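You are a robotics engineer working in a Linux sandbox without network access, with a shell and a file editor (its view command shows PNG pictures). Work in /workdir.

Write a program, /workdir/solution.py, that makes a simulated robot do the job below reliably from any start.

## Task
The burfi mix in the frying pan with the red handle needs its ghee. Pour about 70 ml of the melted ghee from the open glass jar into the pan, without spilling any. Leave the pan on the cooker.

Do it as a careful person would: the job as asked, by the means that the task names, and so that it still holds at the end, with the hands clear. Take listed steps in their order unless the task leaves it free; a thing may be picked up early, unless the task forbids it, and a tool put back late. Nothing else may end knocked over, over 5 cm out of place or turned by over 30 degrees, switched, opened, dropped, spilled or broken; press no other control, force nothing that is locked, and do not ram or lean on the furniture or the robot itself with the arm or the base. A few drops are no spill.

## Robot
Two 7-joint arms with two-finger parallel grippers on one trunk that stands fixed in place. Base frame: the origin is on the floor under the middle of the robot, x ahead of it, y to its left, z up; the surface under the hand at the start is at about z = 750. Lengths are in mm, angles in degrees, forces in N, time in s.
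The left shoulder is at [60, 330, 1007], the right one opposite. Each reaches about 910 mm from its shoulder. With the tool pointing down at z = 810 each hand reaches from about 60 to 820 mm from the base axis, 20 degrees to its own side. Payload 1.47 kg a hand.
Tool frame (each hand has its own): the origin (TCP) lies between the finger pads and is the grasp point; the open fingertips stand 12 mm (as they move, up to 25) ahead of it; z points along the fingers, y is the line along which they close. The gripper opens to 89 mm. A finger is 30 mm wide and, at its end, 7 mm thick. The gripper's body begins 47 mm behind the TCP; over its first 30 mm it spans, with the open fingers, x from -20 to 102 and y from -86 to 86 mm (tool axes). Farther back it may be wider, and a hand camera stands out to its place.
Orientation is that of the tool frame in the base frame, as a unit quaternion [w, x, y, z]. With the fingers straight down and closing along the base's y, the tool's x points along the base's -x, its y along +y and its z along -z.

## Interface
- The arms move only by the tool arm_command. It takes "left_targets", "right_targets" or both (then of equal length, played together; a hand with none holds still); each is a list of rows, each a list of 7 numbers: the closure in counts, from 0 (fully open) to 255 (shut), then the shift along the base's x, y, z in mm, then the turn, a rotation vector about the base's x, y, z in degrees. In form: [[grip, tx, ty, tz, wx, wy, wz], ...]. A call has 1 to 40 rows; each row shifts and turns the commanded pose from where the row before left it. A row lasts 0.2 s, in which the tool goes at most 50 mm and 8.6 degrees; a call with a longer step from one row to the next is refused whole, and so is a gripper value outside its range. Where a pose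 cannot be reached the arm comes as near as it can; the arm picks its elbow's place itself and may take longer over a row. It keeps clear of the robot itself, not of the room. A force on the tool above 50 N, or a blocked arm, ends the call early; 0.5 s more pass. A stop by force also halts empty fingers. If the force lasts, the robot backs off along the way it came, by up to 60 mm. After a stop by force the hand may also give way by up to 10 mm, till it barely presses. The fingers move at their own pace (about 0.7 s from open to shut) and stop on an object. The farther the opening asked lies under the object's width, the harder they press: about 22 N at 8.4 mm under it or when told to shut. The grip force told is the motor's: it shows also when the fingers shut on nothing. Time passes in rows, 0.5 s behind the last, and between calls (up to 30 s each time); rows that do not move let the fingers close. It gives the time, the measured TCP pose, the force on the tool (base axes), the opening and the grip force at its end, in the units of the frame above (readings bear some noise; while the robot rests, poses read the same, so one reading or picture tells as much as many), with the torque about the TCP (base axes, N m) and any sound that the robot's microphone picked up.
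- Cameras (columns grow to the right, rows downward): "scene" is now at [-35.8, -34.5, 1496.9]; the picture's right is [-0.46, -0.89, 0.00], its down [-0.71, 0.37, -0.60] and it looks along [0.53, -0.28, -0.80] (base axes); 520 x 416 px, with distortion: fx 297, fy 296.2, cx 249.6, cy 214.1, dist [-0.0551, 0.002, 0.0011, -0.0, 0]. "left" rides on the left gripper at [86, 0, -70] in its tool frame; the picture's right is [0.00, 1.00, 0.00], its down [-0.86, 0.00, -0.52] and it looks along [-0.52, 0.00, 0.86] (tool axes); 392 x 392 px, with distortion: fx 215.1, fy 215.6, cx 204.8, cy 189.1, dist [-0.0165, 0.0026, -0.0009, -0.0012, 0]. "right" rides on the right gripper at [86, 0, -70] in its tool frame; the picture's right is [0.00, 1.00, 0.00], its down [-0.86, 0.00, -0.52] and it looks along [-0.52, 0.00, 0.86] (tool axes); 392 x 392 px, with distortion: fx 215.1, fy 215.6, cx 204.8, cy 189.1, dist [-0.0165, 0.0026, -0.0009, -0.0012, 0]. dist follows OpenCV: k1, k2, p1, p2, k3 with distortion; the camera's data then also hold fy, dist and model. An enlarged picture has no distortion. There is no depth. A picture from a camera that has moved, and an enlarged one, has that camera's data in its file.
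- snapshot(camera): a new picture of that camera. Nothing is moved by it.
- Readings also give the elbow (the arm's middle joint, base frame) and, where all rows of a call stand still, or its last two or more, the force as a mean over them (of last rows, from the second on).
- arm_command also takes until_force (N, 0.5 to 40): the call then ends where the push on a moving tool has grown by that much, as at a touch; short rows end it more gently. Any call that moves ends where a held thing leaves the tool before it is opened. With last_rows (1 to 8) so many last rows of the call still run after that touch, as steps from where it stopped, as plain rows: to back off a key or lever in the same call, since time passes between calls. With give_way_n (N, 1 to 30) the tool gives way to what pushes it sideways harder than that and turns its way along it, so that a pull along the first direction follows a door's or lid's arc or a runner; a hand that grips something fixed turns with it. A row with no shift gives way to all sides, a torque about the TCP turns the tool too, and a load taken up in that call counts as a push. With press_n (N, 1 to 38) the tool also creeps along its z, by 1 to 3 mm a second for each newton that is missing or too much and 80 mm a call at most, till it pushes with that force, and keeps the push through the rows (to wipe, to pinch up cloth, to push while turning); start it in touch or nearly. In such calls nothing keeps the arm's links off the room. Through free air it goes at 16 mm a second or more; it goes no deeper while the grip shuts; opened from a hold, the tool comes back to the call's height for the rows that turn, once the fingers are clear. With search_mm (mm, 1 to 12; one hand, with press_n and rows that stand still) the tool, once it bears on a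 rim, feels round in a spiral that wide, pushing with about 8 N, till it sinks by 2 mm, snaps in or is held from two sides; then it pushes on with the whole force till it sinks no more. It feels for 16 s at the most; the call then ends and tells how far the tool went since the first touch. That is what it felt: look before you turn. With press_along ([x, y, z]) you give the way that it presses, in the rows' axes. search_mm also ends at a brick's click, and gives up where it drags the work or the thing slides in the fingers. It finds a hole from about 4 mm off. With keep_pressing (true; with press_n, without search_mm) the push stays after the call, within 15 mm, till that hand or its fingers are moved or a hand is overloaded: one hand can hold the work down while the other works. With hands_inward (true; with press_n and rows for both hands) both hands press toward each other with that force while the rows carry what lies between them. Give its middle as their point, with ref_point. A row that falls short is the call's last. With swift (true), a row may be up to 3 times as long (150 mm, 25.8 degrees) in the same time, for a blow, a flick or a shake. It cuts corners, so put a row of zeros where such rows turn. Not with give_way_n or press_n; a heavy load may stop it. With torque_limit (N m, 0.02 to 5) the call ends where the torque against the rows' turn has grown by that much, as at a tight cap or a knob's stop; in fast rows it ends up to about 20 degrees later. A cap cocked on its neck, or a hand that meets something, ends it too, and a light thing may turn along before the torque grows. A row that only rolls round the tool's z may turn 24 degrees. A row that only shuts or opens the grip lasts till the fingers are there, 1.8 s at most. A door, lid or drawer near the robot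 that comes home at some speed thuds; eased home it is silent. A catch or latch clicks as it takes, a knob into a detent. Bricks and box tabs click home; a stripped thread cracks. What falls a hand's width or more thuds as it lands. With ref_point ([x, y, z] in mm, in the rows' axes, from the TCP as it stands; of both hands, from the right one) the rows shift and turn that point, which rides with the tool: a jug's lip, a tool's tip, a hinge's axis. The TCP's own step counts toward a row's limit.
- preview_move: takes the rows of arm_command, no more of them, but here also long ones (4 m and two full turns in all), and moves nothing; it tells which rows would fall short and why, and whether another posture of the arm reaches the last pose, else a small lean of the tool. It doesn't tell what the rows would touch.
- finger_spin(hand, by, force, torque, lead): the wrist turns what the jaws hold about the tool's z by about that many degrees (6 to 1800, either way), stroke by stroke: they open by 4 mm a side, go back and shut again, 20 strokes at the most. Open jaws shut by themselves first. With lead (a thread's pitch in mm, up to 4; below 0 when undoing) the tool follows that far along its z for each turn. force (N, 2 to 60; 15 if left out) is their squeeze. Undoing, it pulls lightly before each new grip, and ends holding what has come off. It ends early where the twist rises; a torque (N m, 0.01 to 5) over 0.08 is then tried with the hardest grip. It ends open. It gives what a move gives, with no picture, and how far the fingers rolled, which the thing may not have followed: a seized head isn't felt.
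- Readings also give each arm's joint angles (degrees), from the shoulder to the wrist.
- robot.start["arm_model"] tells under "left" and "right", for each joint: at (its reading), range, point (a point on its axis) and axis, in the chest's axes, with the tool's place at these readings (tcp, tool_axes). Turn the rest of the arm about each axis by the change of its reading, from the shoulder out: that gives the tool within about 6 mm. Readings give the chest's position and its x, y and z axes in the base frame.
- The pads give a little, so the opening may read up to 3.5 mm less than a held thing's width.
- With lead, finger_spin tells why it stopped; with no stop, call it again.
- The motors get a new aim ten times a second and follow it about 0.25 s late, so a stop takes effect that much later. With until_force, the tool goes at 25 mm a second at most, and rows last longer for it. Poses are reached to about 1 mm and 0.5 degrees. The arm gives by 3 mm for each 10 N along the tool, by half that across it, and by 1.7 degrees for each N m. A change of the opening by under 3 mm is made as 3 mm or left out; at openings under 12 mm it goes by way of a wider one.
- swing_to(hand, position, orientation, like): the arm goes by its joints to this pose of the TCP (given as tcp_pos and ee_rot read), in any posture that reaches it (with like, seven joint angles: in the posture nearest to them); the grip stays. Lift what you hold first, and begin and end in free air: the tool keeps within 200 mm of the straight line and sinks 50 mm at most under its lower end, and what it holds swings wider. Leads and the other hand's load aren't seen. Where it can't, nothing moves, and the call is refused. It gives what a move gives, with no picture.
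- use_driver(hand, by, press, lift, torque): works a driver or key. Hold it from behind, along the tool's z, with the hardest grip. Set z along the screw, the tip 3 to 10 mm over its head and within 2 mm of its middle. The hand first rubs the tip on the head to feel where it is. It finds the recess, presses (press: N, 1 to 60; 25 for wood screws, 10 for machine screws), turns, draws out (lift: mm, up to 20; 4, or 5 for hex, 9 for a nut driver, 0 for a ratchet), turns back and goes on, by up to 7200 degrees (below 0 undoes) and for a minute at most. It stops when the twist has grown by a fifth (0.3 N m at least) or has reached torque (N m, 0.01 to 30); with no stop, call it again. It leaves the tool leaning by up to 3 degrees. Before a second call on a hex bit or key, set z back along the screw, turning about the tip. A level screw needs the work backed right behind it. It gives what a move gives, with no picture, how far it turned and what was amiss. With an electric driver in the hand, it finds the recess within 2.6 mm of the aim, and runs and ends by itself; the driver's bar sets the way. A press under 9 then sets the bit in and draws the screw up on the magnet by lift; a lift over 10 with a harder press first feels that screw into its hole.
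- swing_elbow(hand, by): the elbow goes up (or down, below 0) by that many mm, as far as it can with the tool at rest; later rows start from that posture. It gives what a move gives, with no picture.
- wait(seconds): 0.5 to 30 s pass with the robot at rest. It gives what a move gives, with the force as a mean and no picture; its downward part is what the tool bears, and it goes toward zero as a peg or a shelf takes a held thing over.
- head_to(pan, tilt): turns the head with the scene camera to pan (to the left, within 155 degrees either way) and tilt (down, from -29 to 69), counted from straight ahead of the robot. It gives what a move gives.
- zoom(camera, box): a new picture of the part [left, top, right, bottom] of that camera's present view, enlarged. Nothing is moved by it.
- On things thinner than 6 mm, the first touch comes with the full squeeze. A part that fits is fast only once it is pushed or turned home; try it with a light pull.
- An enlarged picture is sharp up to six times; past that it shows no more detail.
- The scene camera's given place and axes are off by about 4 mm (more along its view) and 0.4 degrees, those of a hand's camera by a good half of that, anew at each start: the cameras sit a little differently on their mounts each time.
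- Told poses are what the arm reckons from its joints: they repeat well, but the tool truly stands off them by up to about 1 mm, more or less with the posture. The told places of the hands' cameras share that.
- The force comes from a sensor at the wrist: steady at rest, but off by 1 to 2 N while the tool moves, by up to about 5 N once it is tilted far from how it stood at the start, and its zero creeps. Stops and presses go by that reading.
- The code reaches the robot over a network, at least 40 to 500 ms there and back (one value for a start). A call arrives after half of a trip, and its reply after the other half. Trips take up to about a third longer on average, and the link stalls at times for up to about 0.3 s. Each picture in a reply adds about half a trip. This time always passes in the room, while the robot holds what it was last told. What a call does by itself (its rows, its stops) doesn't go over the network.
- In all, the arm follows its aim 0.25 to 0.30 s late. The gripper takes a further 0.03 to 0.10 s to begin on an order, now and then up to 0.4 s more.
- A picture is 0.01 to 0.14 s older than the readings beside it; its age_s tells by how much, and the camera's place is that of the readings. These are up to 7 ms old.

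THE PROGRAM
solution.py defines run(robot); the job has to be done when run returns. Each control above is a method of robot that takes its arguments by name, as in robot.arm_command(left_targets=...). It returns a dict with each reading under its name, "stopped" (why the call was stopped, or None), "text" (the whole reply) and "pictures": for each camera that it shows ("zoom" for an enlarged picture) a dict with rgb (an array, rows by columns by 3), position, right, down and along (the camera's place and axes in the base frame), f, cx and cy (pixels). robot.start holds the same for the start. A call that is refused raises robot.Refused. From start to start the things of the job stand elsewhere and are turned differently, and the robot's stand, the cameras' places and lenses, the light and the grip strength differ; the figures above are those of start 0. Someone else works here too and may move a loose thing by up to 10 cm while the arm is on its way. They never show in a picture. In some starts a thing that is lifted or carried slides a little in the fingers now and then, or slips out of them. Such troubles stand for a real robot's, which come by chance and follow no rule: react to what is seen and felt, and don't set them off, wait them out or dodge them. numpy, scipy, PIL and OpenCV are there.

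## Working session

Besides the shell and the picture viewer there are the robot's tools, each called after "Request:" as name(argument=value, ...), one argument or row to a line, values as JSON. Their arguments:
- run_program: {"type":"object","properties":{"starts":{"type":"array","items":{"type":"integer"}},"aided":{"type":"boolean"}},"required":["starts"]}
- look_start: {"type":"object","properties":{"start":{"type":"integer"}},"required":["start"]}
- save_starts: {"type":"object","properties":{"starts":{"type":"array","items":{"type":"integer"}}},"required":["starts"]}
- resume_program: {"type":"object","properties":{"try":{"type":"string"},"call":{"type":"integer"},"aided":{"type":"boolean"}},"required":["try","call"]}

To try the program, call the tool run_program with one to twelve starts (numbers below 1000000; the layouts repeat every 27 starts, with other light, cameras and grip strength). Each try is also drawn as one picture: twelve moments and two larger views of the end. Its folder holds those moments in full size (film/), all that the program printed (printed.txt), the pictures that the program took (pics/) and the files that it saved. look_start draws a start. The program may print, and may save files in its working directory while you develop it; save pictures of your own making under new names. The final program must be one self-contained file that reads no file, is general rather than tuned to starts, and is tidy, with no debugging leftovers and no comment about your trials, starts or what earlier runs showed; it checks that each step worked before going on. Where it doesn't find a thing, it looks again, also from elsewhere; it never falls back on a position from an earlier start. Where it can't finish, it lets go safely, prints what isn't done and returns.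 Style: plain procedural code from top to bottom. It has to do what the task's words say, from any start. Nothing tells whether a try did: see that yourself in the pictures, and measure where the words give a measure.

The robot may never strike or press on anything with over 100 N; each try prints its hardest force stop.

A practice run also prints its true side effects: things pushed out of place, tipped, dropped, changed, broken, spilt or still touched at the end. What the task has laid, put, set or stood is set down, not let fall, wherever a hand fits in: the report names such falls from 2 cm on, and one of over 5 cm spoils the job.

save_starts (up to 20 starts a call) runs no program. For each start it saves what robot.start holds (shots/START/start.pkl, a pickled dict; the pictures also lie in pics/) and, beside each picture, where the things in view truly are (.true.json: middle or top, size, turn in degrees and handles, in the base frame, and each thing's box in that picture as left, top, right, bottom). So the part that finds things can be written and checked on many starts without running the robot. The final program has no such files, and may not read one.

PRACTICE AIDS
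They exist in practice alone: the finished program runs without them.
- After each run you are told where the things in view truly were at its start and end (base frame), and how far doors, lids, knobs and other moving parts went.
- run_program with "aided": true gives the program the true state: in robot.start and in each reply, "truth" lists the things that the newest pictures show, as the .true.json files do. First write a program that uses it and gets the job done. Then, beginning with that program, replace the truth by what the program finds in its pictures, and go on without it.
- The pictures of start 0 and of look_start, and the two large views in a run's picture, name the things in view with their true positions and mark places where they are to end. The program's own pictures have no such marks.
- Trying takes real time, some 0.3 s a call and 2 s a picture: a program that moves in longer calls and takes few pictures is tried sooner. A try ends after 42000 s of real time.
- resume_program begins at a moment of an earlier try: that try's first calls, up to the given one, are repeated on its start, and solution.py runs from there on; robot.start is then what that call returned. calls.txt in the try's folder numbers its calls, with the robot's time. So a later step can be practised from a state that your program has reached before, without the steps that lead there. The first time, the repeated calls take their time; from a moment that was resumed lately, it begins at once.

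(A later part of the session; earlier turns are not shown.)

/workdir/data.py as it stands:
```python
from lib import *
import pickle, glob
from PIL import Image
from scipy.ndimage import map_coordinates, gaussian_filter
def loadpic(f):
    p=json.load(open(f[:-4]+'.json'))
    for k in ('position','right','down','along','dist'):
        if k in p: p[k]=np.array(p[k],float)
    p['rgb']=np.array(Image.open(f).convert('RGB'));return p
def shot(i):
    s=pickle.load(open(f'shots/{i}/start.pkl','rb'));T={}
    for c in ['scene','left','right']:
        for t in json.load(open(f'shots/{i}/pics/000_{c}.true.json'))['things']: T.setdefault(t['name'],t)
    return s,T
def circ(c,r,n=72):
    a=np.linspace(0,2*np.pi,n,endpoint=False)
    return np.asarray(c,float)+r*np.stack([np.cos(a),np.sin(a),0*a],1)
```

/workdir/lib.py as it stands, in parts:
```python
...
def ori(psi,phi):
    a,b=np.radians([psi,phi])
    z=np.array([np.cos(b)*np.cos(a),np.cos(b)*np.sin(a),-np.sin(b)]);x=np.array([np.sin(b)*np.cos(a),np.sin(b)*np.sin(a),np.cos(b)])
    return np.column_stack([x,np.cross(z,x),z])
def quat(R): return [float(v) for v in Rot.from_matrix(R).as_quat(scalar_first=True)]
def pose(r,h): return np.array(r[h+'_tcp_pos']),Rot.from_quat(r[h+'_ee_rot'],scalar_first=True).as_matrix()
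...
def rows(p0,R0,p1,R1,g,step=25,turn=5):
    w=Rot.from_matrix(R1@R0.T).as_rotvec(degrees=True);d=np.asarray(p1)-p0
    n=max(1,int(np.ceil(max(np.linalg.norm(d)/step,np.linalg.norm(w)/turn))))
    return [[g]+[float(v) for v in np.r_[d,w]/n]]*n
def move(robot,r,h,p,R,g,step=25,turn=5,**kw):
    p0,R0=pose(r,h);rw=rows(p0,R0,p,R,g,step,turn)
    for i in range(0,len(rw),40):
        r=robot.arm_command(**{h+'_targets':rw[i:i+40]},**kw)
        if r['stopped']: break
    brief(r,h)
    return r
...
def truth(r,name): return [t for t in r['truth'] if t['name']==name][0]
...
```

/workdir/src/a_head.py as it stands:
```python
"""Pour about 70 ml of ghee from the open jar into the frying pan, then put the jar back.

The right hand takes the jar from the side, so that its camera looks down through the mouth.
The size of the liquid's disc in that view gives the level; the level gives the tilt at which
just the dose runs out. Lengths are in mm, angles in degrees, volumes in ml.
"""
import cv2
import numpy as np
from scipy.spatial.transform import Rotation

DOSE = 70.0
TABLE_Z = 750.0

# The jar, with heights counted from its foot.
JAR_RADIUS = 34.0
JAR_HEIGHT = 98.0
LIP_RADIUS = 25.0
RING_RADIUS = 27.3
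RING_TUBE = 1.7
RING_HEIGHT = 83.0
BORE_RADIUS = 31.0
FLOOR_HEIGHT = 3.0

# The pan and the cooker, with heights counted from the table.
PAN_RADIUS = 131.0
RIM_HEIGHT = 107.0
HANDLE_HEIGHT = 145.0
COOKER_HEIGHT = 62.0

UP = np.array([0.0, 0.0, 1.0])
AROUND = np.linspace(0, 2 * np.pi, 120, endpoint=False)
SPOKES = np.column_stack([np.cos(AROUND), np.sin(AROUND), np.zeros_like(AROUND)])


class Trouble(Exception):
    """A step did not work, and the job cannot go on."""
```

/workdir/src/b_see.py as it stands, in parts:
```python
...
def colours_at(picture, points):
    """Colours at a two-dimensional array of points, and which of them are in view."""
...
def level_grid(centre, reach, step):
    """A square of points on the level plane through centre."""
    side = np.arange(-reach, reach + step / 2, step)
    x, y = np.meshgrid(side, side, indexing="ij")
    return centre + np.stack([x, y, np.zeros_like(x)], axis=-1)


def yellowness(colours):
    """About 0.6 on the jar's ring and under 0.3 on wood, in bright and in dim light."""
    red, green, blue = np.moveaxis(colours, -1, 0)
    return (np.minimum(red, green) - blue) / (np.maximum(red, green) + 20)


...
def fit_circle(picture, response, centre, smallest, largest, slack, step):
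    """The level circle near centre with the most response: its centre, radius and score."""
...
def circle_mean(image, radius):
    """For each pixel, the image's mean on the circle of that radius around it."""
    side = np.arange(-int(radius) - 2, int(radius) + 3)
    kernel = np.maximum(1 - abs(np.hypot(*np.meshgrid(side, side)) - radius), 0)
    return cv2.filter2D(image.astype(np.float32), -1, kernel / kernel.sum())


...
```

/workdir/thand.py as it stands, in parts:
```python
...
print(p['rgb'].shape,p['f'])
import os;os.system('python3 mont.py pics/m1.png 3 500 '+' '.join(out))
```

Request:
run_program(
  starts=[7,9,11,14,16,22,25],
  aided=true,
)

```text
start 7: the program crashed; ended at 40 s after 32 calls; force stops 0; side effects: none; picture: runs/011_start7/film.png
truly, at the start (base frame, mm): ghee jar middle [257.0, 103.0, 799.0], turned 169.0 degrees; frying pan middle [521.0, -142.0, 854.0], turned 142.0 degrees; heat key middle [315.0, -252.0, 811.0], slid to -0.0 (shut 0.0, open 0.0); power key middle [315.0, -275.0, 811.0], slid to -0.0 (shut 0.0, open 0.0); minus key middle [315.0, -25.0, 811.0], slid to -0.0 (shut 0.0, open 0.0); plus key middle [315.0, -48.0, 811.0], slid to -0.0 (shut 0.0, open 0.0); induction cooker middle [482.0, -150.0, 781.0], turned 90.0 degrees; ghee jar lid middle [270.0, 210.0, 757.0], turned 90.0 degrees; wooden paddle middle [382.0, 313.0, 755.0], turned 90.0 degrees; white plate middle [549.0, 155.0, 760.0], turned 90.0 degrees; mixer jar lid middle [278.0, 325.0, 769.0], turned 90.0 degrees; burfi portion middle [467.0, 349.0, 771.0]
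truly, at the end (base frame, mm): ghee jar middle [257.0, 103.0, 799.0], turned 169.0 degrees; frying pan middle [521.0, -142.0, 854.0], turned 142.0 degrees; minus key middle [315.0, -25.0, 811.0], slid to -0.0 (shut 0.0, open 0.0); ghee jar lid middle [270.0, 210.0, 757.0], turned 90.0 degrees; plus key middle [315.0, -48.0, 811.0], slid to -0.0 (shut 0.0, open 0.0); mixer jar lid middle [278.0, 325.0, 769.0], turned 90.0 degrees; wooden paddle middle [382.0, 313.0, 755.0], turned 90.0 degrees; white plate middle [549.0, 155.0, 760.0], turned 90.0 degrees; mixer grinder middle [334.0, 513.0, 816.0], turned -30.0 degrees; speed knob middle [284.0, 427.0, 800.0], turned to 0.0 degrees (shut 0.0, open 120.0); burfi portion middle [467.0, 349.0, 771.0]; induction cooker middle [482.0, -150.0, 781.0], turned 90.0 degrees; heat key middle [315.0, -252.0, 811.0], slid to -0.0 (shut 0.0, open 0.0); power key middle [315.0, -275.0, 811.0], slid to -0.0 (shut 0.0, open 0.0); wooden board middle [525.0, 375.0, 756.0], turned 93.0 degrees; burfi portion middle [523.0, 408.0, 772.0]
truly, parts that move: heat key slides from 0 (shut) to 0 (open) mm: -0 at the start, -0 to -0 on the way, -0 at the end; power key slides from 0 (shut) to 0 (open) mm: -0 at the start, -0 to -0 on the way, -0 at the end; minus key slides from 0 (shut) to 0 (open) mm: -0 at the start, -0 to -0 on the way, -0 at the end; plus key slides from 0 (shut) to 0 (open) mm: -0 at the start, -0 to -0 on the way, -0 at the end; speed knob turns from 0 (shut) to 120 (open) degrees: 0 at the start, 0 to 0 on the way, 0 at the end
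Traceback (most recent call last):
  File "solution.py", line 62, in run
    try: go(robot)
         ~~^^^^^^^
  File "solution.py", line 103, in go
    assert np.linalg.norm(pose(r,'right')[0]-G())<20
           ^^^^^^^^^^^^^^^^^^^^^^^^^^^^^^^^^^^^^^^^^
AssertionError

start 9: the program ran to its end; ended at 47 s after 37 calls; force stops 0; side effects: none; picture: runs/011_start9/film.png
truly, at the start (base frame, mm): ghee jar middle [433.0, 68.0, 799.0], turned -137.0 degrees; frying pan middle [587.0, -215.0, 854.0], turned 117.0 degrees; heat key middle [365.0, -302.0, 811.0], slid to -0.0 (shut 0.0, open 0.0); power key middle [365.0, -325.0, 811.0], slid to -0.0 (shut 0.0, open 0.0); plus key middle [365.0, -98.0, 811.0], slid to -0.0 (shut 0.0, open 0.0); minus key middle [365.0, -75.0, 811.0], slid to -0.0 (shut 0.0, open 0.0); induction cooker middle [532.0, -200.0, 781.0], turned 90.0 degrees; ghee jar lid middle [320.0, 160.0, 757.0], turned 90.0 degrees
truly, at the end (base frame, mm): ghee jar middle [433.0, 69.0, 799.0], turned -138.0 degrees; frying pan middle [587.0, -215.0, 854.0], turned 117.0 degrees; ghee jar lid middle [320.0, 160.0, 757.0], turned 90.0 degrees; wooden paddle middle [432.0, 262.0, 755.0], turned 90.0 degrees; minus key middle [365.0, -75.0, 811.0], slid to -0.0 (shut 0.0, open 0.0); mixer jar lid middle [328.0, 275.0, 769.0], turned 90.0 degrees; plus key middle [365.0, -98.0, 811.0], slid to -0.0 (shut 0.0, open 0.0); white plate middle [599.0, 105.0, 760.0], turned 90.0 degrees; burfi portion middle [518.0, 299.0, 771.0]; speed knob middle [334.0, 377.0, 800.0], turned to 0.0 degrees (shut 0.0, open 120.0); wooden board middle [575.0, 325.0, 756.0], turned 93.0 degrees; burfi portion middle [573.0, 357.0, 772.0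]; burfi portion middle [628.0, 308.0, 771.0]; induction cooker middle [532.0, -200.0, 781.0], turned 90.0 degrees; mixer grinder middle [384.0, 463.0, 816.0], turned -30.0 degrees; burfi ball middle [733.0, 261.0, 769.0], turned 160.0 degrees
truly, parts that move: heat key slides from 0 (shut) to 0 (open) mm: -0 at the start, -0 to -0 on the way, -0 at the end; power key slides from 0 (shut) to 0 (open) mm: -0 at the start, -0 to -0 on the way, -0 at the end; plus key slides from 0 (shut) to 0 (open) mm: -0 at the start, -0 to -0 on the way, -0 at the end; minus key slides from 0 (shut) to 0 (open) mm: -0 at the start, -0 to -0 on the way, -0 at the end; speed knob turns from 0 (shut) to 120 (open) degrees: 0 at the start, 0 to 0 on the way, 0 at the end
W 2.28 2.85 46.9

start 11: the program crashed; ended at 37 s after 32 calls; force stops 0; side effects: none; picture: runs/011_start11/film.png
truly, at the start (base frame, mm): ghee jar middle [253.0, 164.0, 799.0], turned -25.0 degrees; frying pan middle [433.0, -76.0, 854.0], turned -9.0 degrees; heat key middle [314.0, -202.0, 811.0], slid to -0.0 (shut 0.0, open 0.0); power key middle [314.0, -225.0, 811.0], slid to -0.0 (shut 0.0, open 0.0); minus key middle [314.0, 25.0, 811.0], slid to -0.0 (shut 0.0, open 0.0); induction cooker middle [482.0, -100.0, 781.0], turned 90.0 degrees; ghee jar lid middle [270.0, 260.0, 757.0], turned 90.0 degrees; ghee lump middle [462.0, -322.0, 763.0]; polythene sheet middle [523.0, -317.0, 764.0], its own corners [[585.0, -359.0, 771.0], [513.0, -244.0, 776.0], [514.0, -257.0, 777.0], [568.0, -358.0, 797.0]], 44% lying open; flowered plate middle [487.0, -341.0, 760.0], turned 90.0 degrees; wooden paddle middle [382.0, 362.0, 755.0], turned 90.0 degrees
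truly, at the end (base frame, mm): ghee jar middle [253.0, 164.0, 799.0], turned -25.0 degrees; frying pan middle [433.0, -76.0, 854.0], turned -9.0 degrees; minus key middle [314.0, 25.0, 811.0], slid to -0.0 (shut 0.0, open 0.0); ghee jar lid middle [270.0, 260.0, 757.0], turned 90.0 degrees; plus key middle [314.0, 2.0, 811.0], slid to -0.0 (shut 0.0, open 0.0); mixer jar lid middle [278.0, 375.0, 769.0], turned 90.0 degrees; wooden paddle middle [382.0, 362.0, 755.0], turned 90.0 degrees; mixer grinder middle [334.0, 563.0, 816.0], turned -30.0 degrees; speed knob middle [284.0, 477.0, 800.0], turned to 0.0 degrees (shut 0.0, open 120.0); white plate middle [549.0, 205.0, 760.0], turned 90.0 degrees; burfi portion middle [468.0, 399.0, 771.0]; induction cooker middle [482.0, -100.0, 781.0], turned 90.0 degrees; burfi portion middle [523.0, 457.0, 772.0]; wooden board middle [525.0, 425.0, 756.0], turned 93.0 degrees
truly, parts that move: heat key slides from 0 (shut) to 0 (open) mm: -0 at the start, -0 to -0 on the way, -0 at the end; power key slides from 0 (shut) to 0 (open) mm: -0 at the start, -0 to -0 on the way, -0 at the end; minus key slides from 0 (shut) to 0 (open) mm: -0 at the start, -0 to -0 on the way, -0 at the end; speed knob turns from 0 (shut) to 120 (open) degrees: 0 at the start, 0 to 0 on the way, 0 at the end; plus key slides from 0 (shut) to 0 (open) mm: -0 at the start, -0 to -0 on the way, -0 at the end
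Traceback (most recent call last):
  File "solution.py", line 62, in run
    try: go(robot)
         ~~^^^^^^^
  File "solution.py", line 103, in go
    assert np.linalg.norm(pose(r,'right')[0]-G())<20
           ^^^^^^^^^^^^^^^^^^^^^^^^^^^^^^^^^^^^^^^^^
AssertionError

start 14: the program crashed; ended at 43 s after 32 calls; force stops 1, the hardest at 65 N; side effects: none; picture: runs/011_start14/film.png
truly, at the start (base frame, mm): ghee jar middle [360.0, 164.0, 799.0], turned 108.0 degrees; frying pan middle [552.0, -131.0, 854.0], turned 114.0 degrees; heat key middle [315.0, -252.0, 811.0], slid to -0.0 (shut 0.0, open 0.0); plus key middle [315.0, -48.0, 811.0], slid to -0.0 (shut 0.0, open 0.0); power key middle [315.0, -275.0, 811.0], slid to -0.0 (shut 0.0, open 0.0); minus key middle [315.0, -25.0, 811.0], slid to -0.0 (shut 0.0, open 0.0); wooden paddle middle [382.0, 313.0, 755.0], turned 90.0 degrees; induction cooker middle [482.0, -150.0, 781.0], turned 90.0 degrees; burfi portion middle [467.0, 349.0, 771.0]; ghee jar lid middle [270.0, 210.0, 757.0], turned 90.0 degrees; white plate middle [549.0, 155.0, 760.0], turned 90.0 degrees; mixer jar lid middle [278.0, 325.0, 769.0], turned 90.0 degrees; speed knob middle [284.0, 427.0, 800.0], turned to 0.0 degrees (shut 0.0, open 120.0); burfi portion middle [578.0, 359.0, 771.0]; wooden board middle [525.0, 375.0, 756.0], turned 93.0 degrees; burfi portion middle [523.0, 408.0, 772.0]
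truly, at the end (base frame, mm): ghee jar middle [361.0, 166.0, 800.0], turned 108.0 degrees; frying pan middle [552.0, -131.0, 854.0], turned 114.0 degrees; ghee jar lid middle [270.0, 210.0, 757.0], turned 90.0 degrees; wooden paddle middle [382.0, 313.0, 755.0], turned 90.0 degrees; mixer jar lid middle [278.0, 325.0, 769.0], turned 90.0 degrees; minus key middle [315.0, -25.0, 811.0], slid to -0.0 (shut 0.0, open 0.0); white plate middle [549.0, 155.0, 760.0], turned 90.0 degrees; burfi portion middle [467.0, 349.0, 771.0]; plus key middle [315.0, -48.0, 811.0], slid to -0.0 (shut 0.0, open 0.0); speed knob middle [284.0, 427.0, 800.0], turned to 0.0 degrees (shut 0.0, open 120.0); wooden board middle [525.0, 375.0, 756.0], turned 93.0 degrees; burfi portion middle [523.0, 408.0, 772.0]; burfi portion middle [578.0, 359.0, 771.0]; mixer grinder middle [334.0, 513.0, 816.0], turned -30.0 degrees; induction cooker middle [482.0, -150.0, 781.0], turned 90.0 degrees; burfi ball middle [683.0, 311.0, 769.0], turned 160.0 degrees
truly, parts that move: heat key slides from 0 (shut) to 0 (open) mm: -0 at the start, -0 to -0 on the way, -0 at the end; plus key slides from 0 (shut) to 0 (open) mm: -0 at the start, -0 to -0 on the way, -0 at the end; power key slides from 0 (shut) to 0 (open) mm: -0 at the start, -0 to -0 on the way, -0 at the end; minus key slides from 0 (shut) to 0 (open) mm: -0 at the start, -0 to -0 on the way, -0 at the end; speed knob turns from 0 (shut) to 120 (open) degrees: 0 at the start, 0 to 0 on the way, 0 at the end
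Traceback (most recent call last):
  File "solution.py", line 62, in run
    try: go(robot)
         ~~^^^^^^^
  File "solution.py", line 103, in go
    assert np.linalg.norm(pose(r,'right')[0]-G())<20
           ^^^^^^^^^^^^^^^^^^^^^^^^^^^^^^^^^^^^^^^^^
AssertionError

start 16: the program ran to its end; ended at 41 s after 37 calls; force stops 0; side effects: none; picture: runs/011_start16/film.png
truly, at the start (base frame, mm): ghee jar middle [238.0, -51.0, 799.0], turned 157.0 degrees; frying pan middle [532.0, -134.0, 854.0], turned -145.0 degrees; power key middle [315.0, -275.0, 811.0], slid to -0.0 (shut 0.0, open 0.0); heat key middle [315.0, -252.0, 811.0], slid to -0.0 (shut 0.0, open 0.0); minus key middle [315.0, -25.0, 811.0], slid to -0.0 (shut 0.0, open 0.0); plus key middle [315.0, -48.0, 811.0], slid to -0.0 (shut 0.0, open 0.0); induction cooker middle [482.0, -150.0, 781.0], turned 90.0 degrees; ghee lump middle [462.0, -372.0, 763.0]; flowered plate middle [487.0, -391.0, 760.0], turned 90.0 degrees; polythene sheet middle [523.0, -367.0, 764.0], its own corners [[585.0, -409.0, 771.0], [513.0, -294.0, 776.0], [515.0, -307.0, 777.0], [568.0, -408.0, 797.0]], 44% lying open; checked towel middle [305.0, -442.0, 754.0], its own corners [[362.0, -548.0, 751.0], [360.0, -324.0, 751.0], [241.0, -340.0, 763.0], [244.0, -559.0, 757.0]], 34% lying open
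truly, at the end (base frame, mm): ghee jar middle [239.0, -50.0, 799.0], turned 157.0 degrees; frying pan middle [532.0, -134.0, 854.0], turned -145.0 degrees; minus key middle [315.0, -25.0, 811.0], slid to -0.0 (shut 0.0, open 0.0); plus key middle [315.0, -48.0, 811.0], slid to -0.0 (shut 0.0, open 0.0); ghee jar lid middle [270.0, 210.0, 757.0], turned 90.0 degrees; heat key middle [315.0, -252.0, 811.0], slid to -0.0 (shut 0.0, open 0.0); power key middle [315.0, -275.0, 811.0], slid to -0.0 (shut 0.0, open 0.0); induction cooker middle [482.0, -150.0, 781.0], turned 90.0 degrees; mixer grinder middle [334.0, 513.0, 816.0], turned -30.0 degrees; mixer jar lid middle [278.0, 325.0, 769.0], turned 90.0 degrees; speed knob middle [284.0, 427.0, 800.0], turned to 0.0 degrees (shut 0.0, open 120.0); wooden paddle middle [382.0, 313.0, 755.0], turned 90.0 degrees; white plate middle [549.0, 155.0, 760.0], turned 90.0 degrees; burfi portion middle [467.0, 349.0, 771.0]; burfi portion middle [523.0, 408.0, 772.0]
truly, parts that move: power key slides from 0 (shut) to 0 (open) mm: -0 at the start, -0 to -0 on the way, -0 at the end; heat key slides from 0 (shut) to 0 (open) mm: -0 at the start, -0 to -0 on the way, -0 at the end; minus key slides from 0 (shut) to 0 (open) mm: -0 at the start, -0 to -0 on the way, -0 at the end; plus key slides from 0 (shut) to 0 (open) mm: -0 at the start, -0 to -0 on the way, -0 at the end; speed knob turns from 0 (shut) to 120 (open) degrees: 0 at the start, 0 to 0 on the way, 0 at the end
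W 2.63 2.62 40.8

start 22: the program crashed; ended at 39 s after 32 calls; force stops 1, the hardest at 77 N; side effects: none; picture: runs/011_start22/film.png
truly, at the start (base frame, mm): ghee jar middle [326.0, 105.0, 799.0], turned 81.0 degrees; frying pan middle [471.0, -117.0, 854.0], turned 173.0 degrees; heat key middle [365.0, -252.0, 811.0], slid to -0.0 (shut 0.0, open 0.0); power key middle [365.0, -275.0, 811.0], slid to -0.0 (shut 0.0, open 0.0); minus key middle [365.0, -25.0, 811.0], slid to -0.0 (shut 0.0, open 0.0); plus key middle [365.0, -48.0, 811.0], slid to -0.0 (shut 0.0, open 0.0); induction cooker middle [532.0, -150.0, 781.0], turned 90.0 degrees; ghee jar lid middle [320.0, 210.0, 757.0], turned 90.0 degrees; ghee lump middle [512.0, -372.0, 763.0]; wooden paddle middle [432.0, 313.0, 755.0], turned 90.0 degrees; mixer jar lid middle [328.0, 325.0, 769.0], turned 90.0 degrees; polythene sheet middle [573.0, -367.0, 764.0], its own corners [[635.0, -409.0, 771.0], [563.0, -294.0, 776.0], [565.0, -307.0, 777.0], [618.0, -408.0, 797.0]], 44% lying open; flowered plate middle [537.0, -391.0, 760.0], turned 90.0 degrees; white plate middle [599.0, 155.0, 760.0], turned 90.0 degrees; checked towel middle [355.0, -442.0, 754.0], its own corners [[412.0, -548.0, 751.0], [410.0, -324.0, 751.0], [291.0, -340.0, 763.0], [294.0, -559.0, 757.0]], 34% lying open; burfi portion middle [517.0, 349.0, 771.0]
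truly, at the end (base frame, mm): ghee jar middle [326.0, 107.0, 800.0], turned 81.0 degrees; frying pan middle [471.0, -117.0, 854.0], turned 173.0 degrees; ghee jar lid middle [320.0, 210.0, 757.0], turned 90.0 degrees; minus key middle [365.0, -25.0, 811.0], slid to -0.0 (shut 0.0, open 0.0); plus key middle [365.0, -48.0, 811.0], slid to -0.0 (shut 0.0, open 0.0); mixer jar lid middle [328.0, 325.0, 769.0], turned 90.0 degrees; wooden paddle middle [432.0, 313.0, 755.0], turned 90.0 degrees; white plate middle [599.0, 155.0, 760.0], turned 90.0 degrees; burfi portion middle [517.0, 349.0, 771.0]; speed knob middle [334.0, 427.0, 800.0], turned to 0.0 degrees (shut 0.0, open 120.0); induction cooker middle [532.0, -150.0, 781.0], turned 90.0 degrees; mixer grinder middle [384.0, 513.0, 816.0], turned -30.0 degrees; wooden board middle [575.0, 375.0, 756.0], turned 93.0 degrees; burfi portion middle [573.0, 408.0, 772.0]; burfi portion middle [628.0, 359.0, 771.0]
truly, parts that move: heat key slides from 0 (shut) to 0 (open) mm: -0 at the start, -0 to -0 on the way, -0 at the end; power key slides from 0 (shut) to 0 (open) mm: -0 at the start, -0 to -0 on the way, -0 at the end; minus key slides from 0 (shut) to 0 (open) mm: -0 at the start, -0 to -0 on the way, -0 at the end; plus key slides from 0 (shut) to 0 (open) mm: -0 at the start, -0 to -0 on the way, -0 at the end; speed knob turns from 0 (shut) to 120 (open) degrees: 0 at the start, 0 to 0 on the way, 0 at the end
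Traceback (most recent call last):
  File "solution.py", line 62, in run
    try: go(robot)
         ~~^^^^^^^
  File "solution.py", line 103, in go
    assert np.linalg.norm(pose(r,'right')[0]-G())<20
           ^^^^^^^^^^^^^^^^^^^^^^^^^^^^^^^^^^^^^^^^^
AssertionError

start 25: the program ran to its end; ended at 43 s after 37 calls; force stops 0; side effects: none; picture: runs/011_start25/film.png
truly, at the start (base frame, mm): ghee jar middle [338.0, 76.0, 799.0], turned -122.0 degrees; frying pan middle [639.0, -155.0, 854.0], turned 163.0 degrees; minus key middle [415.0, -25.0, 811.0], slid to -0.0 (shut 0.0, open 0.0); heat key middle [415.0, -252.0, 811.0], slid to -0.0 (shut 0.0, open 0.0); power key middle [415.0, -275.0, 811.0], slid to -0.0 (shut 0.0, open 0.0); plus key middle [415.0, -48.0, 811.0], slid to -0.0 (shut 0.0, open 0.0); ghee jar lid middle [370.0, 210.0, 757.0], turned 90.0 degrees; mixer jar lid middle [378.0, 325.0, 769.0], turned 90.0 degrees; wooden paddle middle [482.0, 312.0, 755.0], turned 90.0 degrees
truly, at the end (base frame, mm): ghee jar middle [339.0, 76.0, 799.0], turned -122.0 degrees; frying pan middle [639.0, -155.0, 854.0], turned 163.0 degrees; ghee jar lid middle [370.0, 210.0, 757.0], turned 90.0 degrees; minus key middle [415.0, -25.0, 811.0], slid to -0.0 (shut 0.0, open 0.0); plus key middle [415.0, -48.0, 811.0], slid to -0.0 (shut 0.0, open 0.0); mixer jar lid middle [378.0, 325.0, 769.0], turned 90.0 degrees; wooden paddle middle [482.0, 312.0, 755.0], turned 90.0 degrees; speed knob middle [384.0, 427.0, 800.0], turned to 0.0 degrees (shut 0.0, open 120.0); mixer grinder middle [434.0, 513.0, 816.0], turned -30.0 degrees; white plate middle [649.0, 155.0, 760.0], turned 90.0 degrees; burfi portion middle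 [568.0, 349.0, 771.0]; heat key middle [415.0, -252.0, 811.0], slid to -0.0 (shut 0.0, open 0.0); induction cooker middle [582.0, -150.0, 781.0], turned 90.0 degrees; power key middle [415.0, -275.0, 811.0], slid to -0.0 (shut 0.0, open 0.0); wooden board middle [625.0, 375.0, 756.0], turned 93.0 degrees
truly, parts that move: minus key slides from 0 (shut) to 0 (open) mm: -0 at the start, -0 to -0 on the way, -0 at the end; heat key slides from 0 (shut) to 0 (open) mm: -0 at the start, -0 to -0 on the way, -0 at the end; power key slides from 0 (shut) to 0 (open) mm: -0 at the start, -0 to -0 on the way, -0 at the end; plus key slides from 0 (shut) to 0 (open) mm: -0 at the start, -0 to -0 on the way, -0 at the end; speed knob turns from 0 (shut) to 120 (open) degrees: 0 at the start, 0 to 0 on the way, 0 at the end
W 2.91 2.46 43.3
```

```bash
cd /workdir && cat > showlog.py <<'EOF'
import pickle,sys
from lib import *
L=pickle.load(open(sys.argv[1]+'/log.pkl','rb'))
for t,s,p in L:
    if t.endswith('raw') or t[0]=='w' or t=='touch':
        P,R=pose(s,'right');z=R[:,2]
        print(t,s['clock'],P,'psi %.1f phi %.1f'%(np.degrees(np.arctan2(z[1],z[0])),np.degrees(np.arcsin(-z[2]))),s['right_opening'],np.round(s['right_joint angles']),np.round(s['right_elbow']))
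    if t=='preview' and len(sys.argv)>2: print({k:v for k,v in s.items() if k!='truth'})
EOF
python3 showlog.py runs/011_start22 1; python3 showlog.py runs/011_start7; tail -8 runs/011_start22/calls.txt | cut -c1-330;  tail -3 runs/011_start7/calls.txt | cut -c1-330
```

```text
scene_raw 2.7 [ 403.2 -228.1 1106.6] psi 0.0 phi 90.0 88.7 [  85.  -39.  -46.  115.  -27.   95. -136.] [  83. -490. 1257.]
hover_raw 11.6 [277.3 132.7 933.3] psi -35.1 phi 31.9 88.7 [ 79.  31.   8.  92. -50.  97. 136.] [  89. -136. 1231.]
pre_raw 13.5 [277.3 132.5 933.8] psi -34.9 phi 31.9 88.7 [ 79.  31.   8.  92. -50.  97. 136.] [  89. -137. 1232.]
open_raw 15.5 [277.3 132.5 933.8] psi -34.9 phi 31.9 88.7 [ 79.  31.   8.  92. -50.  97. 136.] [  89. -137. 1232.]
w0 18.2 [277.3 132.5 933.8] psi -34.9 phi 31.9 88.7 [ 79.  31.   8.  92. -50.  97. 136.] [  89. -137. 1232.]
w1 23.5 [323.4 106.8 973.4] psi -35.4 phi 30.8 0.0 [ 76.  25.   7.  96. -52.  95. 131.] [  96. -164. 1251.]
lifted_raw 23.5 [323.4 106.8 973.4] psi -35.4 phi 30.8 0.0 [ 76.  25.   7.  96. -52.  95. 131.] [  96. -164. 1251.]
scene2_raw 27.3 [508.7 -95.2 975.2] psi -64.7 phi 30.8 0.0 [ 56.  23.  -7.  99. -49.  91. 128.] [ 156. -200. 1257.]
above_raw 27.3 [508.7 -95.2 975.2] psi -64.7 phi 30.8 0.0 [ 56.  23.  -7.  99. -49.  91. 128.] [ 156. -200. 1257.]
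low_raw 30.1 [508.6 -95.3 922.7] psi -64.7 phi 30.8 0.0 [ 55.  27.  -6. 102. -49.  86. 133.] [ 167. -187. 1245.]
{'stopped': None, 'text': 'right hand would fall short: row 11 (row 11: the arm is stretched; short by 217.0 mm and 0.0 degrees; no clear posture reaches the last pose from here)', 'right hand would fall short': 'row 11 (row 11: the arm is stretched; short by 217.0 mm and 0.0 degrees; no clear posture reaches the last pose from here)'}
back_raw 35.4 [325.2 106.8 973.3] psi -35.2 phi 30.8 0.0 [ 75.  25.   8.  96. -53.  95. 131.] [  98. -164. 1251.]
scene_raw 3.3 [ 352.9 -171.  1168.5] psi 0.0 phi 90.0 88.8 [  70.  -29.  -28.  107.  -13.   99. -137.] [  48. -433. 1286.]
hover_raw 12.4 [216.4 121.6 938.4] psi -35.2 phi 32.8 88.8 [ 82.  28.  12.  95. -46. 101. 140.] [  74. -145. 1240.]
pre_raw 14.4 [216.6 121.4 938.8] psi -35.1 phi 32.8 88.8 [ 82.  28.  12.  95. -46. 101. 140.] [  74. -146. 1241.]
open_raw 16.4 [216.6 121.4 938.8] psi -35.1 phi 32.8 88.8 [ 82.  28.  12.  95. -46. 101. 140.] [  74. -146. 1241.]
w0 19.1 [216.6 121.4 938.8] psi -35.1 phi 32.8 88.8 [ 82.  28.  12.  95. -46. 101. 140.] [  74. -146. 1241.]
w1 24.2 [254.7 104.8 972.6] psi -34.9 phi 31.0 0.0 [ 80.  23.  11.  98. -49. 100. 136.] [  80. -168. 1256.]
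lifted_raw 24.2 [254.7 104.8 972.6] psi -34.9 phi 31.0 0.0 [ 80.  23.  11.  98. -49. 100. 136.] [  80. -168. 1256.]
scene2_raw 28.6 [ 550.3 -146.7  975.6] psi -65.3 phi 31.1 0.0 [ 50.  21.  -8. 102. -52.  85. 125.] [ 166. -217. 1261.]
above_raw 28.6 [ 550.3 -146.7  975.6] psi -65.3 phi 31.1 0.0 [ 50.  21.  -8. 102. -52.  85. 125.] [ 166. -217. 1261.]
low_raw 31.5 [ 550.1 -145.1  923.7] psi -65.1 phi 30.9 0.0 [ 50.  26.  -8. 104. -53.  81. 130.] [ 178. -203. 1249.]
back_raw 37.5 [254.9 104.  972.5] psi -34.9 phi 30.8 0.0 [ 78.  24.  13.  98. -50. 101. 136.] [  83. -167. 1255.]
25 30.4 s snapshot
26 30.9 s zoom
27 31.4 s preview_move
28 32.6 s arm_command
29 35.4 s arm_command
30 35.7 s snapshot
31 36.2 s zoom
32 38.7 s arm_command
30 37.8 s snapshot
31 38.3 s zoom
32 39.9 s arm_command
```

View /workdir/runs/011_start22/film.png

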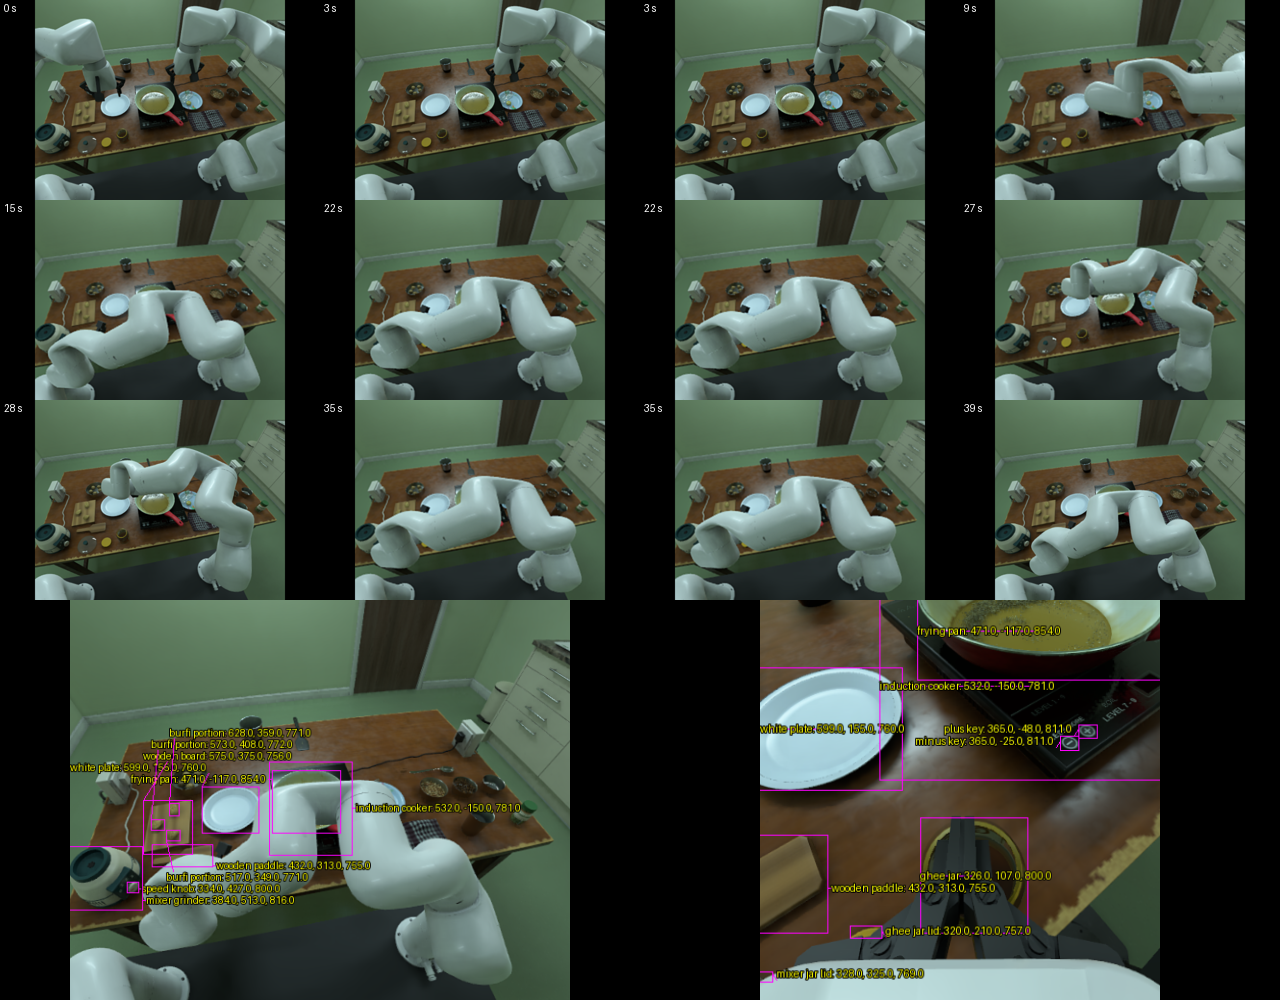

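```bash
cd /workdir && cat > t5.py <<'EOF'
import pickle
def brief(r,h='right'): pass
def run(robot):
    r=robot.start
    r=move(robot,r,'left',np.array([330,520,1150]),pose(r,'left')[1],0,step=45)
    r=robot.swing_to(hand='right',position=[380,-100,1050],orientation=quat(ori(-20,50)),like=[65,10,0,130,-50,65,140])
    p0,R0=pose(r,'right');out={}
    for x in (200,250,320,420,520):
        for y in (-150,-55,30,105,165,260):
            for psi in range(-60,51,10):
                R=ori(psi,31);G=np.array([x,y,802])-3*R[:,2]
                rw=rows(p0,R0,G-70*R[:,2]+[0,0,90],R,0,step=45,turn=8)
                rw+=rows(G-70*R[:,2]+[0,0,90],R,G-70*R[:,2],R,0,step=45)+rows(G-70*R[:,2],R,G,R,0,step=45)+rows(G,R,G+[0,0,170],R,0,step=45)
                out[x,y,psi]=robot.preview_move(right_targets=rw)['text']
    pickle.dump(out,open('pv.pkl','wb'))
EOF
cat lib.py t5.py > solution.py
```

```text
(no output)
```

Request:
run_program(
  starts=[25],
  aided=true,
)

```text
start 25: the program ran to its end; ended at 34 s after 362 calls; force stops 0; side effects: none; picture: runs/012_start25/film.png
truly, at the start (base frame, mm): ghee jar middle [338.0, 76.0, 799.0], turned -122.0 degrees; frying pan middle [639.0, -155.0, 854.0], turned 163.0 degrees; minus key middle [415.0, -25.0, 811.0], slid to -0.0 (shut 0.0, open 0.0); heat key middle [415.0, -252.0, 811.0], slid to -0.0 (shut 0.0, open 0.0); power key middle [415.0, -275.0, 811.0], slid to -0.0 (shut 0.0, open 0.0); plus key middle [415.0, -48.0, 811.0], slid to -0.0 (shut 0.0, open 0.0); ghee jar lid middle [370.0, 210.0, 757.0], turned 90.0 degrees; mixer jar lid middle [378.0, 325.0, 769.0], turned 90.0 degrees; wooden paddle middle [482.0, 312.0, 755.0], turned 90.0 degrees
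truly, at the end (base frame, mm): ghee jar middle [338.0, 76.0, 799.0], turned -122.0 degrees; frying pan middle [639.0, -155.0, 854.0], turned 163.0 degrees; plus key middle [415.0, -48.0, 811.0], slid to -0.0 (shut 0.0, open 0.0); minus key middle [415.0, -25.0, 811.0], slid to -0.0 (shut 0.0, open 0.0); heat key middle [415.0, -252.0, 811.0], slid to -0.0 (shut 0.0, open 0.0); power key middle [415.0, -275.0, 811.0], slid to -0.0 (shut 0.0, open 0.0); induction cooker middle [582.0, -150.0, 781.0], turned 90.0 degrees; mixer grinder middle [434.0, 513.0, 816.0], turned -30.0 degrees; speed knob middle [384.0, 427.0, 800.0], turned to 0.0 degrees (shut 0.0, open 120.0); ghee jar lid middle [370.0, 210.0, 757.0], turned 90.0 degrees; ghee lump middle [562.0, -372.0, 763.0]; mixer jar lid middle [378.0, 325.0, 769.0], turned 90.0 degrees
truly, parts that move: minus key slides from 0 (shut) to 0 (open) mm: -0 at the start, -0 to -0 on the way, -0 at the end; heat key slides from 0 (shut) to 0 (open) mm: -0 at the start, -0 to -0 on the way, -0 at the end; power key slides from 0 (shut) to 0 (open) mm: -0 at the start, -0 to -0 on the way, -0 at the end; plus key slides from 0 (shut) to 0 (open) mm: -0 at the start, -0 to -0 on the way, -0 at the end; speed knob turns from 0 (shut) to 120 (open) degrees: 0 at the start, 0 to 0 on the way, 0 at the end
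```

```bash
cd /workdir && python3 - <<'EOF'
import pickle,re,collections,glob
o=pickle.load(open(sorted(glob.glob('runs/*_start25/pv.pkl'))[-1],'rb'))
c=collections.Counter(re.sub(r'[\d.]+','#',re.sub(r'rows? [\d, to-]+','row #',t))[:170] for t in o.values())
for k,v in c.most_common(8): print(v,k)
print('psi -60..50')
for x in (200,250,320,420,520):
    print(x,' | '.join('%4d '%y+''.join('x' if 'short' in o[x,y,p] and 'would fall short' in o[x,y,p] else '.' for p in range(-60,51,10)) for y in (-150,-55,30,105,165,260)))
print(o[320,105,-40])
EOF
```

```text
245 every row is in reach
40 right hand would fall short: row #(row #: the arm would meet the other arm; short by # mm and # degrees; another posture of the arm reaches the last pose)
20 right hand would fall short: row #(row #: the arm would meet the other arm; short by # mm and # degrees; no clear posture reaches the last pose from here; it does with th
15 right hand would fall short: row #(row #: joint # at its end (# is at the shoulder); short by # mm and # degrees; another posture of the arm reaches the last pose)
13 right hand would fall short: row #(row #: the arm would meet the robot's body; short by # mm and # degrees; another posture of the arm reaches the last pose)
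10 right hand would fall short: row #(row #: the arm is stretched; short by # mm and # degrees; no clear posture reaches the last pose from here; it does with the tool turne
6 right hand would fall short: row #(row #: the arm would meet the other arm; short by # mm and # degrees; no clear posture reaches the last pose from here)
4 right hand would fall short: row #(row #: the arm is stretched; short by # mm and # degrees; no clear posture reaches the last pose from here)
psi -60..50
200 -150 ...xx..xxxxx |  -55 ....xxx..xxx |   30 xxx..xxx.... |  105 xxxx...xx... |  165 xxxxxx...... |  260 xxxxxxxxxxxx
250 -150 .......xxxxx |  -55 .........xxx |   30 xxx......... |  105 xxxxx....... |  165 xxxxxx...... |  260 xxxxxxxxx...
320 -150 .......xxxxx |  -55 ..........xx |   30 ............ |  105 xxxx........ |  165 xxxxxx...... |  260 xxxxxxxx....
420 -150 ............ |  -55 ............ |   30 ............ |  105 ............ |  165 xx.......... |  260 xxxxxxx.....
520 -150 ............ |  -55 ............ |   30 ............ |  105 x........... |  165 xx.......... |  260 xxxx........
right hand would fall short: row 7, 8, 9 (row 7: the arm would meet the other arm; short by 20.0 mm and 2.0 degrees; another posture of the arm reaches the last pose)
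```

```bash
cd /workdir && cat >> data.py <<'EOF'
def log(run):
    L=pickle.load(open(f'runs/{run}/log.pkl','rb'));return {t:(s,p) for t,s,p in L}
def sheet(ims,cols,size,out='pics/m1.png'):
    rows=(len(ims)+cols-1)//cols;S=np.zeros((rows*size,cols*size,3),np.uint8)
    for i,a in enumerate(ims):
        if a.ndim==2: a=np.repeat(a[...,None],3,2)
        a=np.clip(a,0,255).astype(np.uint8);k=size/max(a.shape[:2]);a=cv2.resize(a,None,fx=k,fy=k,interpolation=cv2.INTER_AREA if k<1 else cv2.INTER_CUBIC)[:size,:size]
        S[size*(i//cols):size*(i//cols)+a.shape[0],size*(i%cols):size*(i%cols)+a.shape[1]]=a
    Image.fromarray(S).save(out)
EOF
python3 - <<'EOF'
from data import *
ims=[]
for run in ('010_start0','011_start9','011_start25'):
    L=log(run);ims+=[L[t][1]['rgb'] for t in ('scene_185','hover_raw','pre_raw','above_raw','low_36')]
sheet(ims,5,320)
EOF
```

```text
(no output)
```

View /workdir/pics/m1.png

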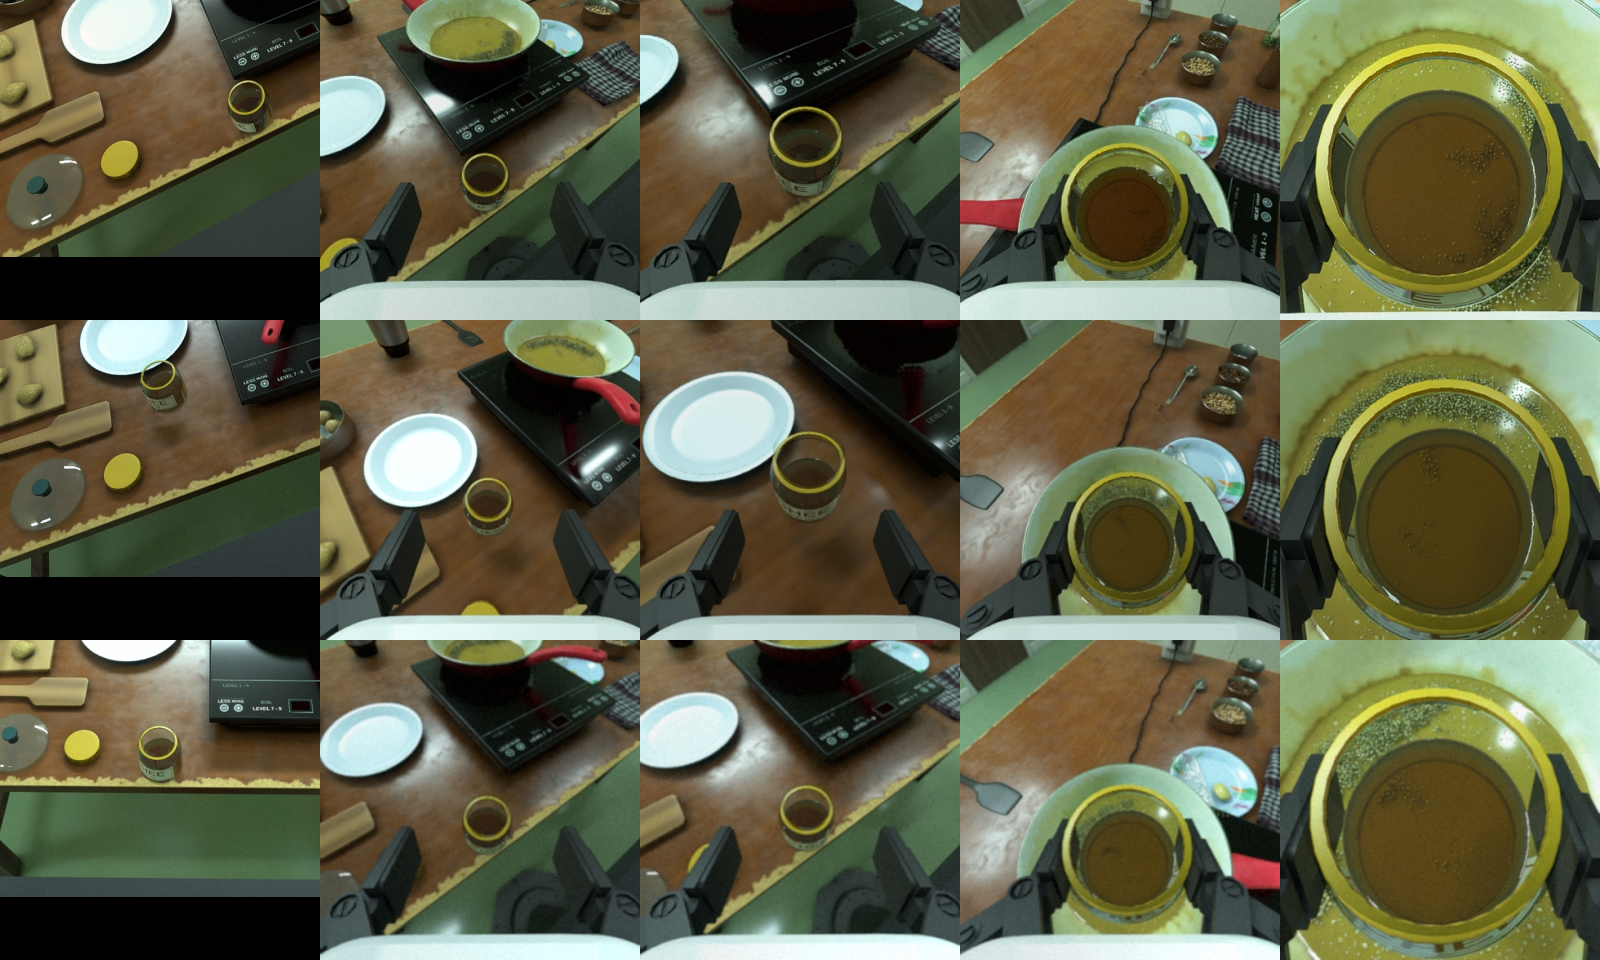

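```bash
cd /workdir && cat > tring.py <<'EOF'
from data import *
import time,os
exec(open('src/a_head.py').read()+open('src/b_see.py').read())
def find_ring(picture, near, reach):
    grid = level_grid(near, reach + JAR_RADIUS, 1.0)
    colours, seen = colours_at(picture, grid)
    yellow = cv2.GaussianBlur((yellowness(colours) * seen).astype(np.float32), (0, 0), 0.7)
    thin = cv2.morphologyEx(yellow, cv2.MORPH_TOPHAT, cv2.getStructuringElement(cv2.MORPH_ELLIPSE, (9, 9)))
    votes = circle_mean(np.clip((thin - 0.03) / 0.12, 0, 1), RING_RADIUS)
    best = np.unravel_index(np.argmax(votes), votes.shape)
    v=votes.copy();cv2.circle(v,(int(best[1]),int(best[0])),12,0,-1)
    return grid[best], float(votes[best]),float(v.max()),thin
ims=[]
for run in sorted(os.listdir('runs')):
    if not os.path.exists(f'runs/{run}/log.pkl') or run[:3] not in ('009',): continue
    L=log(run);J=np.r_[truth(L['start'][0],'ghee jar')['centre'][:2],833]
    o=run
    for t,near,reach in (('scene_185',[300,70,833.],160),('hover_raw',J+[20,-30,0],130),('hover_55',J,15)):
        p=L[t][1];t0=time.time();c,v,v2,thin=find_ring(p,np.array(near),reach)
        cc,r,s=fit_circle(p,ring_response,c,23,32,3,0.2)
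        o+=' | %s %.2f/%.2f fit %s r%.1f s%.2f'%((c-J)[:2].round(),v,v2,(cc-J)[:2].round(1),r,s)
        if t!='hover_55': ims.append(thin*600)
    print(o,round(time.time()-t0,2))
sheet(ims[:12],4,390)
EOF
python3 tring.py
```

```text
009_start0 | [-1.  3.] 0.81/0.23 fit [-3.6  3.1] r27.1 s0.69 | [4. 0.] 0.79/0.32 fit [1.9 0. ] r27.0 s0.71 | [0. 0.] 0.92/0.47 fit [ 1.8 -0.3] r27.1 s0.85 0.01
009_start11 | [3. 6.] 0.83/0.27 fit [4.4 4. ] r27.2 s0.74 | [-2.  0.] 0.91/0.19 fit [-0.1  0.2] r27.3 s0.75 | [-1.  0.] 0.99/0.29 fit [-0.5  0. ] r27.3 s0.91 0.01
009_start12 | [-1. -1.] 0.75/0.38 fit [ 0.7 -0.1] r27.1 s0.50 | [0. 0.] 0.74/0.20 fit [-1.3  0.3] r26.4 s0.68 | [-1.  0.] 0.85/0.34 fit [-1.5  0.1] r26.6 s0.78 0.01
009_start14 | [  8. -10.] 0.72/0.31 fit [ 6.2 -8.6] r26.7 s0.65 | [1. 1.] 0.79/0.21 fit [-1.8  1.6] r27.6 s0.54 | [-1.  1.] 0.94/0.30 fit [-2.1  1.4] r27.6 s0.82 0.01
009_start16 | [ 9. -1.] 0.87/0.40 fit [ 6.4 -0.6] r27.5 s0.70 | [-1. -1.] 0.80/0.36 fit [ 1.  -0.4] r27.3 s0.72 | [-1.  0.] 0.92/0.52 fit [ 1.  -0.7] r27.5 s0.86 0.01
009_start22 | [-1.  3.] 0.79/0.28 fit [0.5 1.2] r27.3 s0.60 | [0. 2.] 0.80/0.20 fit [1.3 2.7] r26.9 s0.64 | [0. 3.] 0.95/0.36 fit [0.9 2.7] r27.0 s0.82 0.01
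009_start25 | [3. 4.] 0.81/0.22 fit [4.2 2.8] r27.6 s0.54 | [1. 1.] 0.64/0.24 fit [1.  0.7] r27.2 s0.44 | [-1.  0.] 0.93/0.46 fit [0.5 0.3] r27.2 s0.77 0.01
009_start26 | [1. 7.] 0.73/0.33 fit [2.4 5.7] r27.2 s0.51 | [5. 4.] 0.75/0.22 fit [3.2 3.9] r27.3 s0.54 | [1. 4.] 0.91/0.32 fit [2.8 4. ] r27.3 s0.75 0.01
009_start3 | [2. 1.] 0.93/0.27 fit [4.1 0.4] r27.5 s0.57 | [ 3. -1.] 0.61/0.21 fit [ 1.6 -0.5] r27.0 s0.49 | [1. 0.] 0.93/0.32 fit [ 2.1 -0.5] r27.1 s0.85 0.01
009_start5 | [-8.  9.] 0.92/0.33 fit [-6.6  7.3] r27.5 s0.69 | [0. 1.] 0.82/0.24 fit [1.1 0.6] r27.6 s0.66 | [-1.  1.] 0.98/0.35 fit [0.5 0.4] r27.5 s0.81 0.01
009_start7 | [-2. -2.] 0.86/0.54 fit [ 0.  -2.2] r27.0 s0.72 | [-1.  0.] 0.87/0.20 fit [-0.3 -0.7] r27.8 s0.64 | [-2.  0.] 0.98/0.32 fit [-0.8 -0.9] r27.8 s0.84 0.01
009_start9 | [-6. -8.] 0.73/0.30 fit [-4.  -7.6] r26.7 s0.51 | [-3. -1.] 0.74/0.20 fit [-1.9 -0.4] r26.8 s0.58 | [-2. -1.] 0.93/0.34 fit [-2.3 -0.4] r26.8 s0.80 0.01
```

```bash
cd /workdir && python3 - <<'EOF'
from data import *
ims=[]
for run,ts in (('010_start0',('open_36','lifted_36','low_36')),('011_start16',('open_36','lifted_36','low_36'))):
    L=log(run);ims+=[np.clip((L[t][1]['rgb']/255.)**0.75*300,0,255) for t in ts]
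sheet(ims,3,520)
EOF
```

```text
(no output)
```

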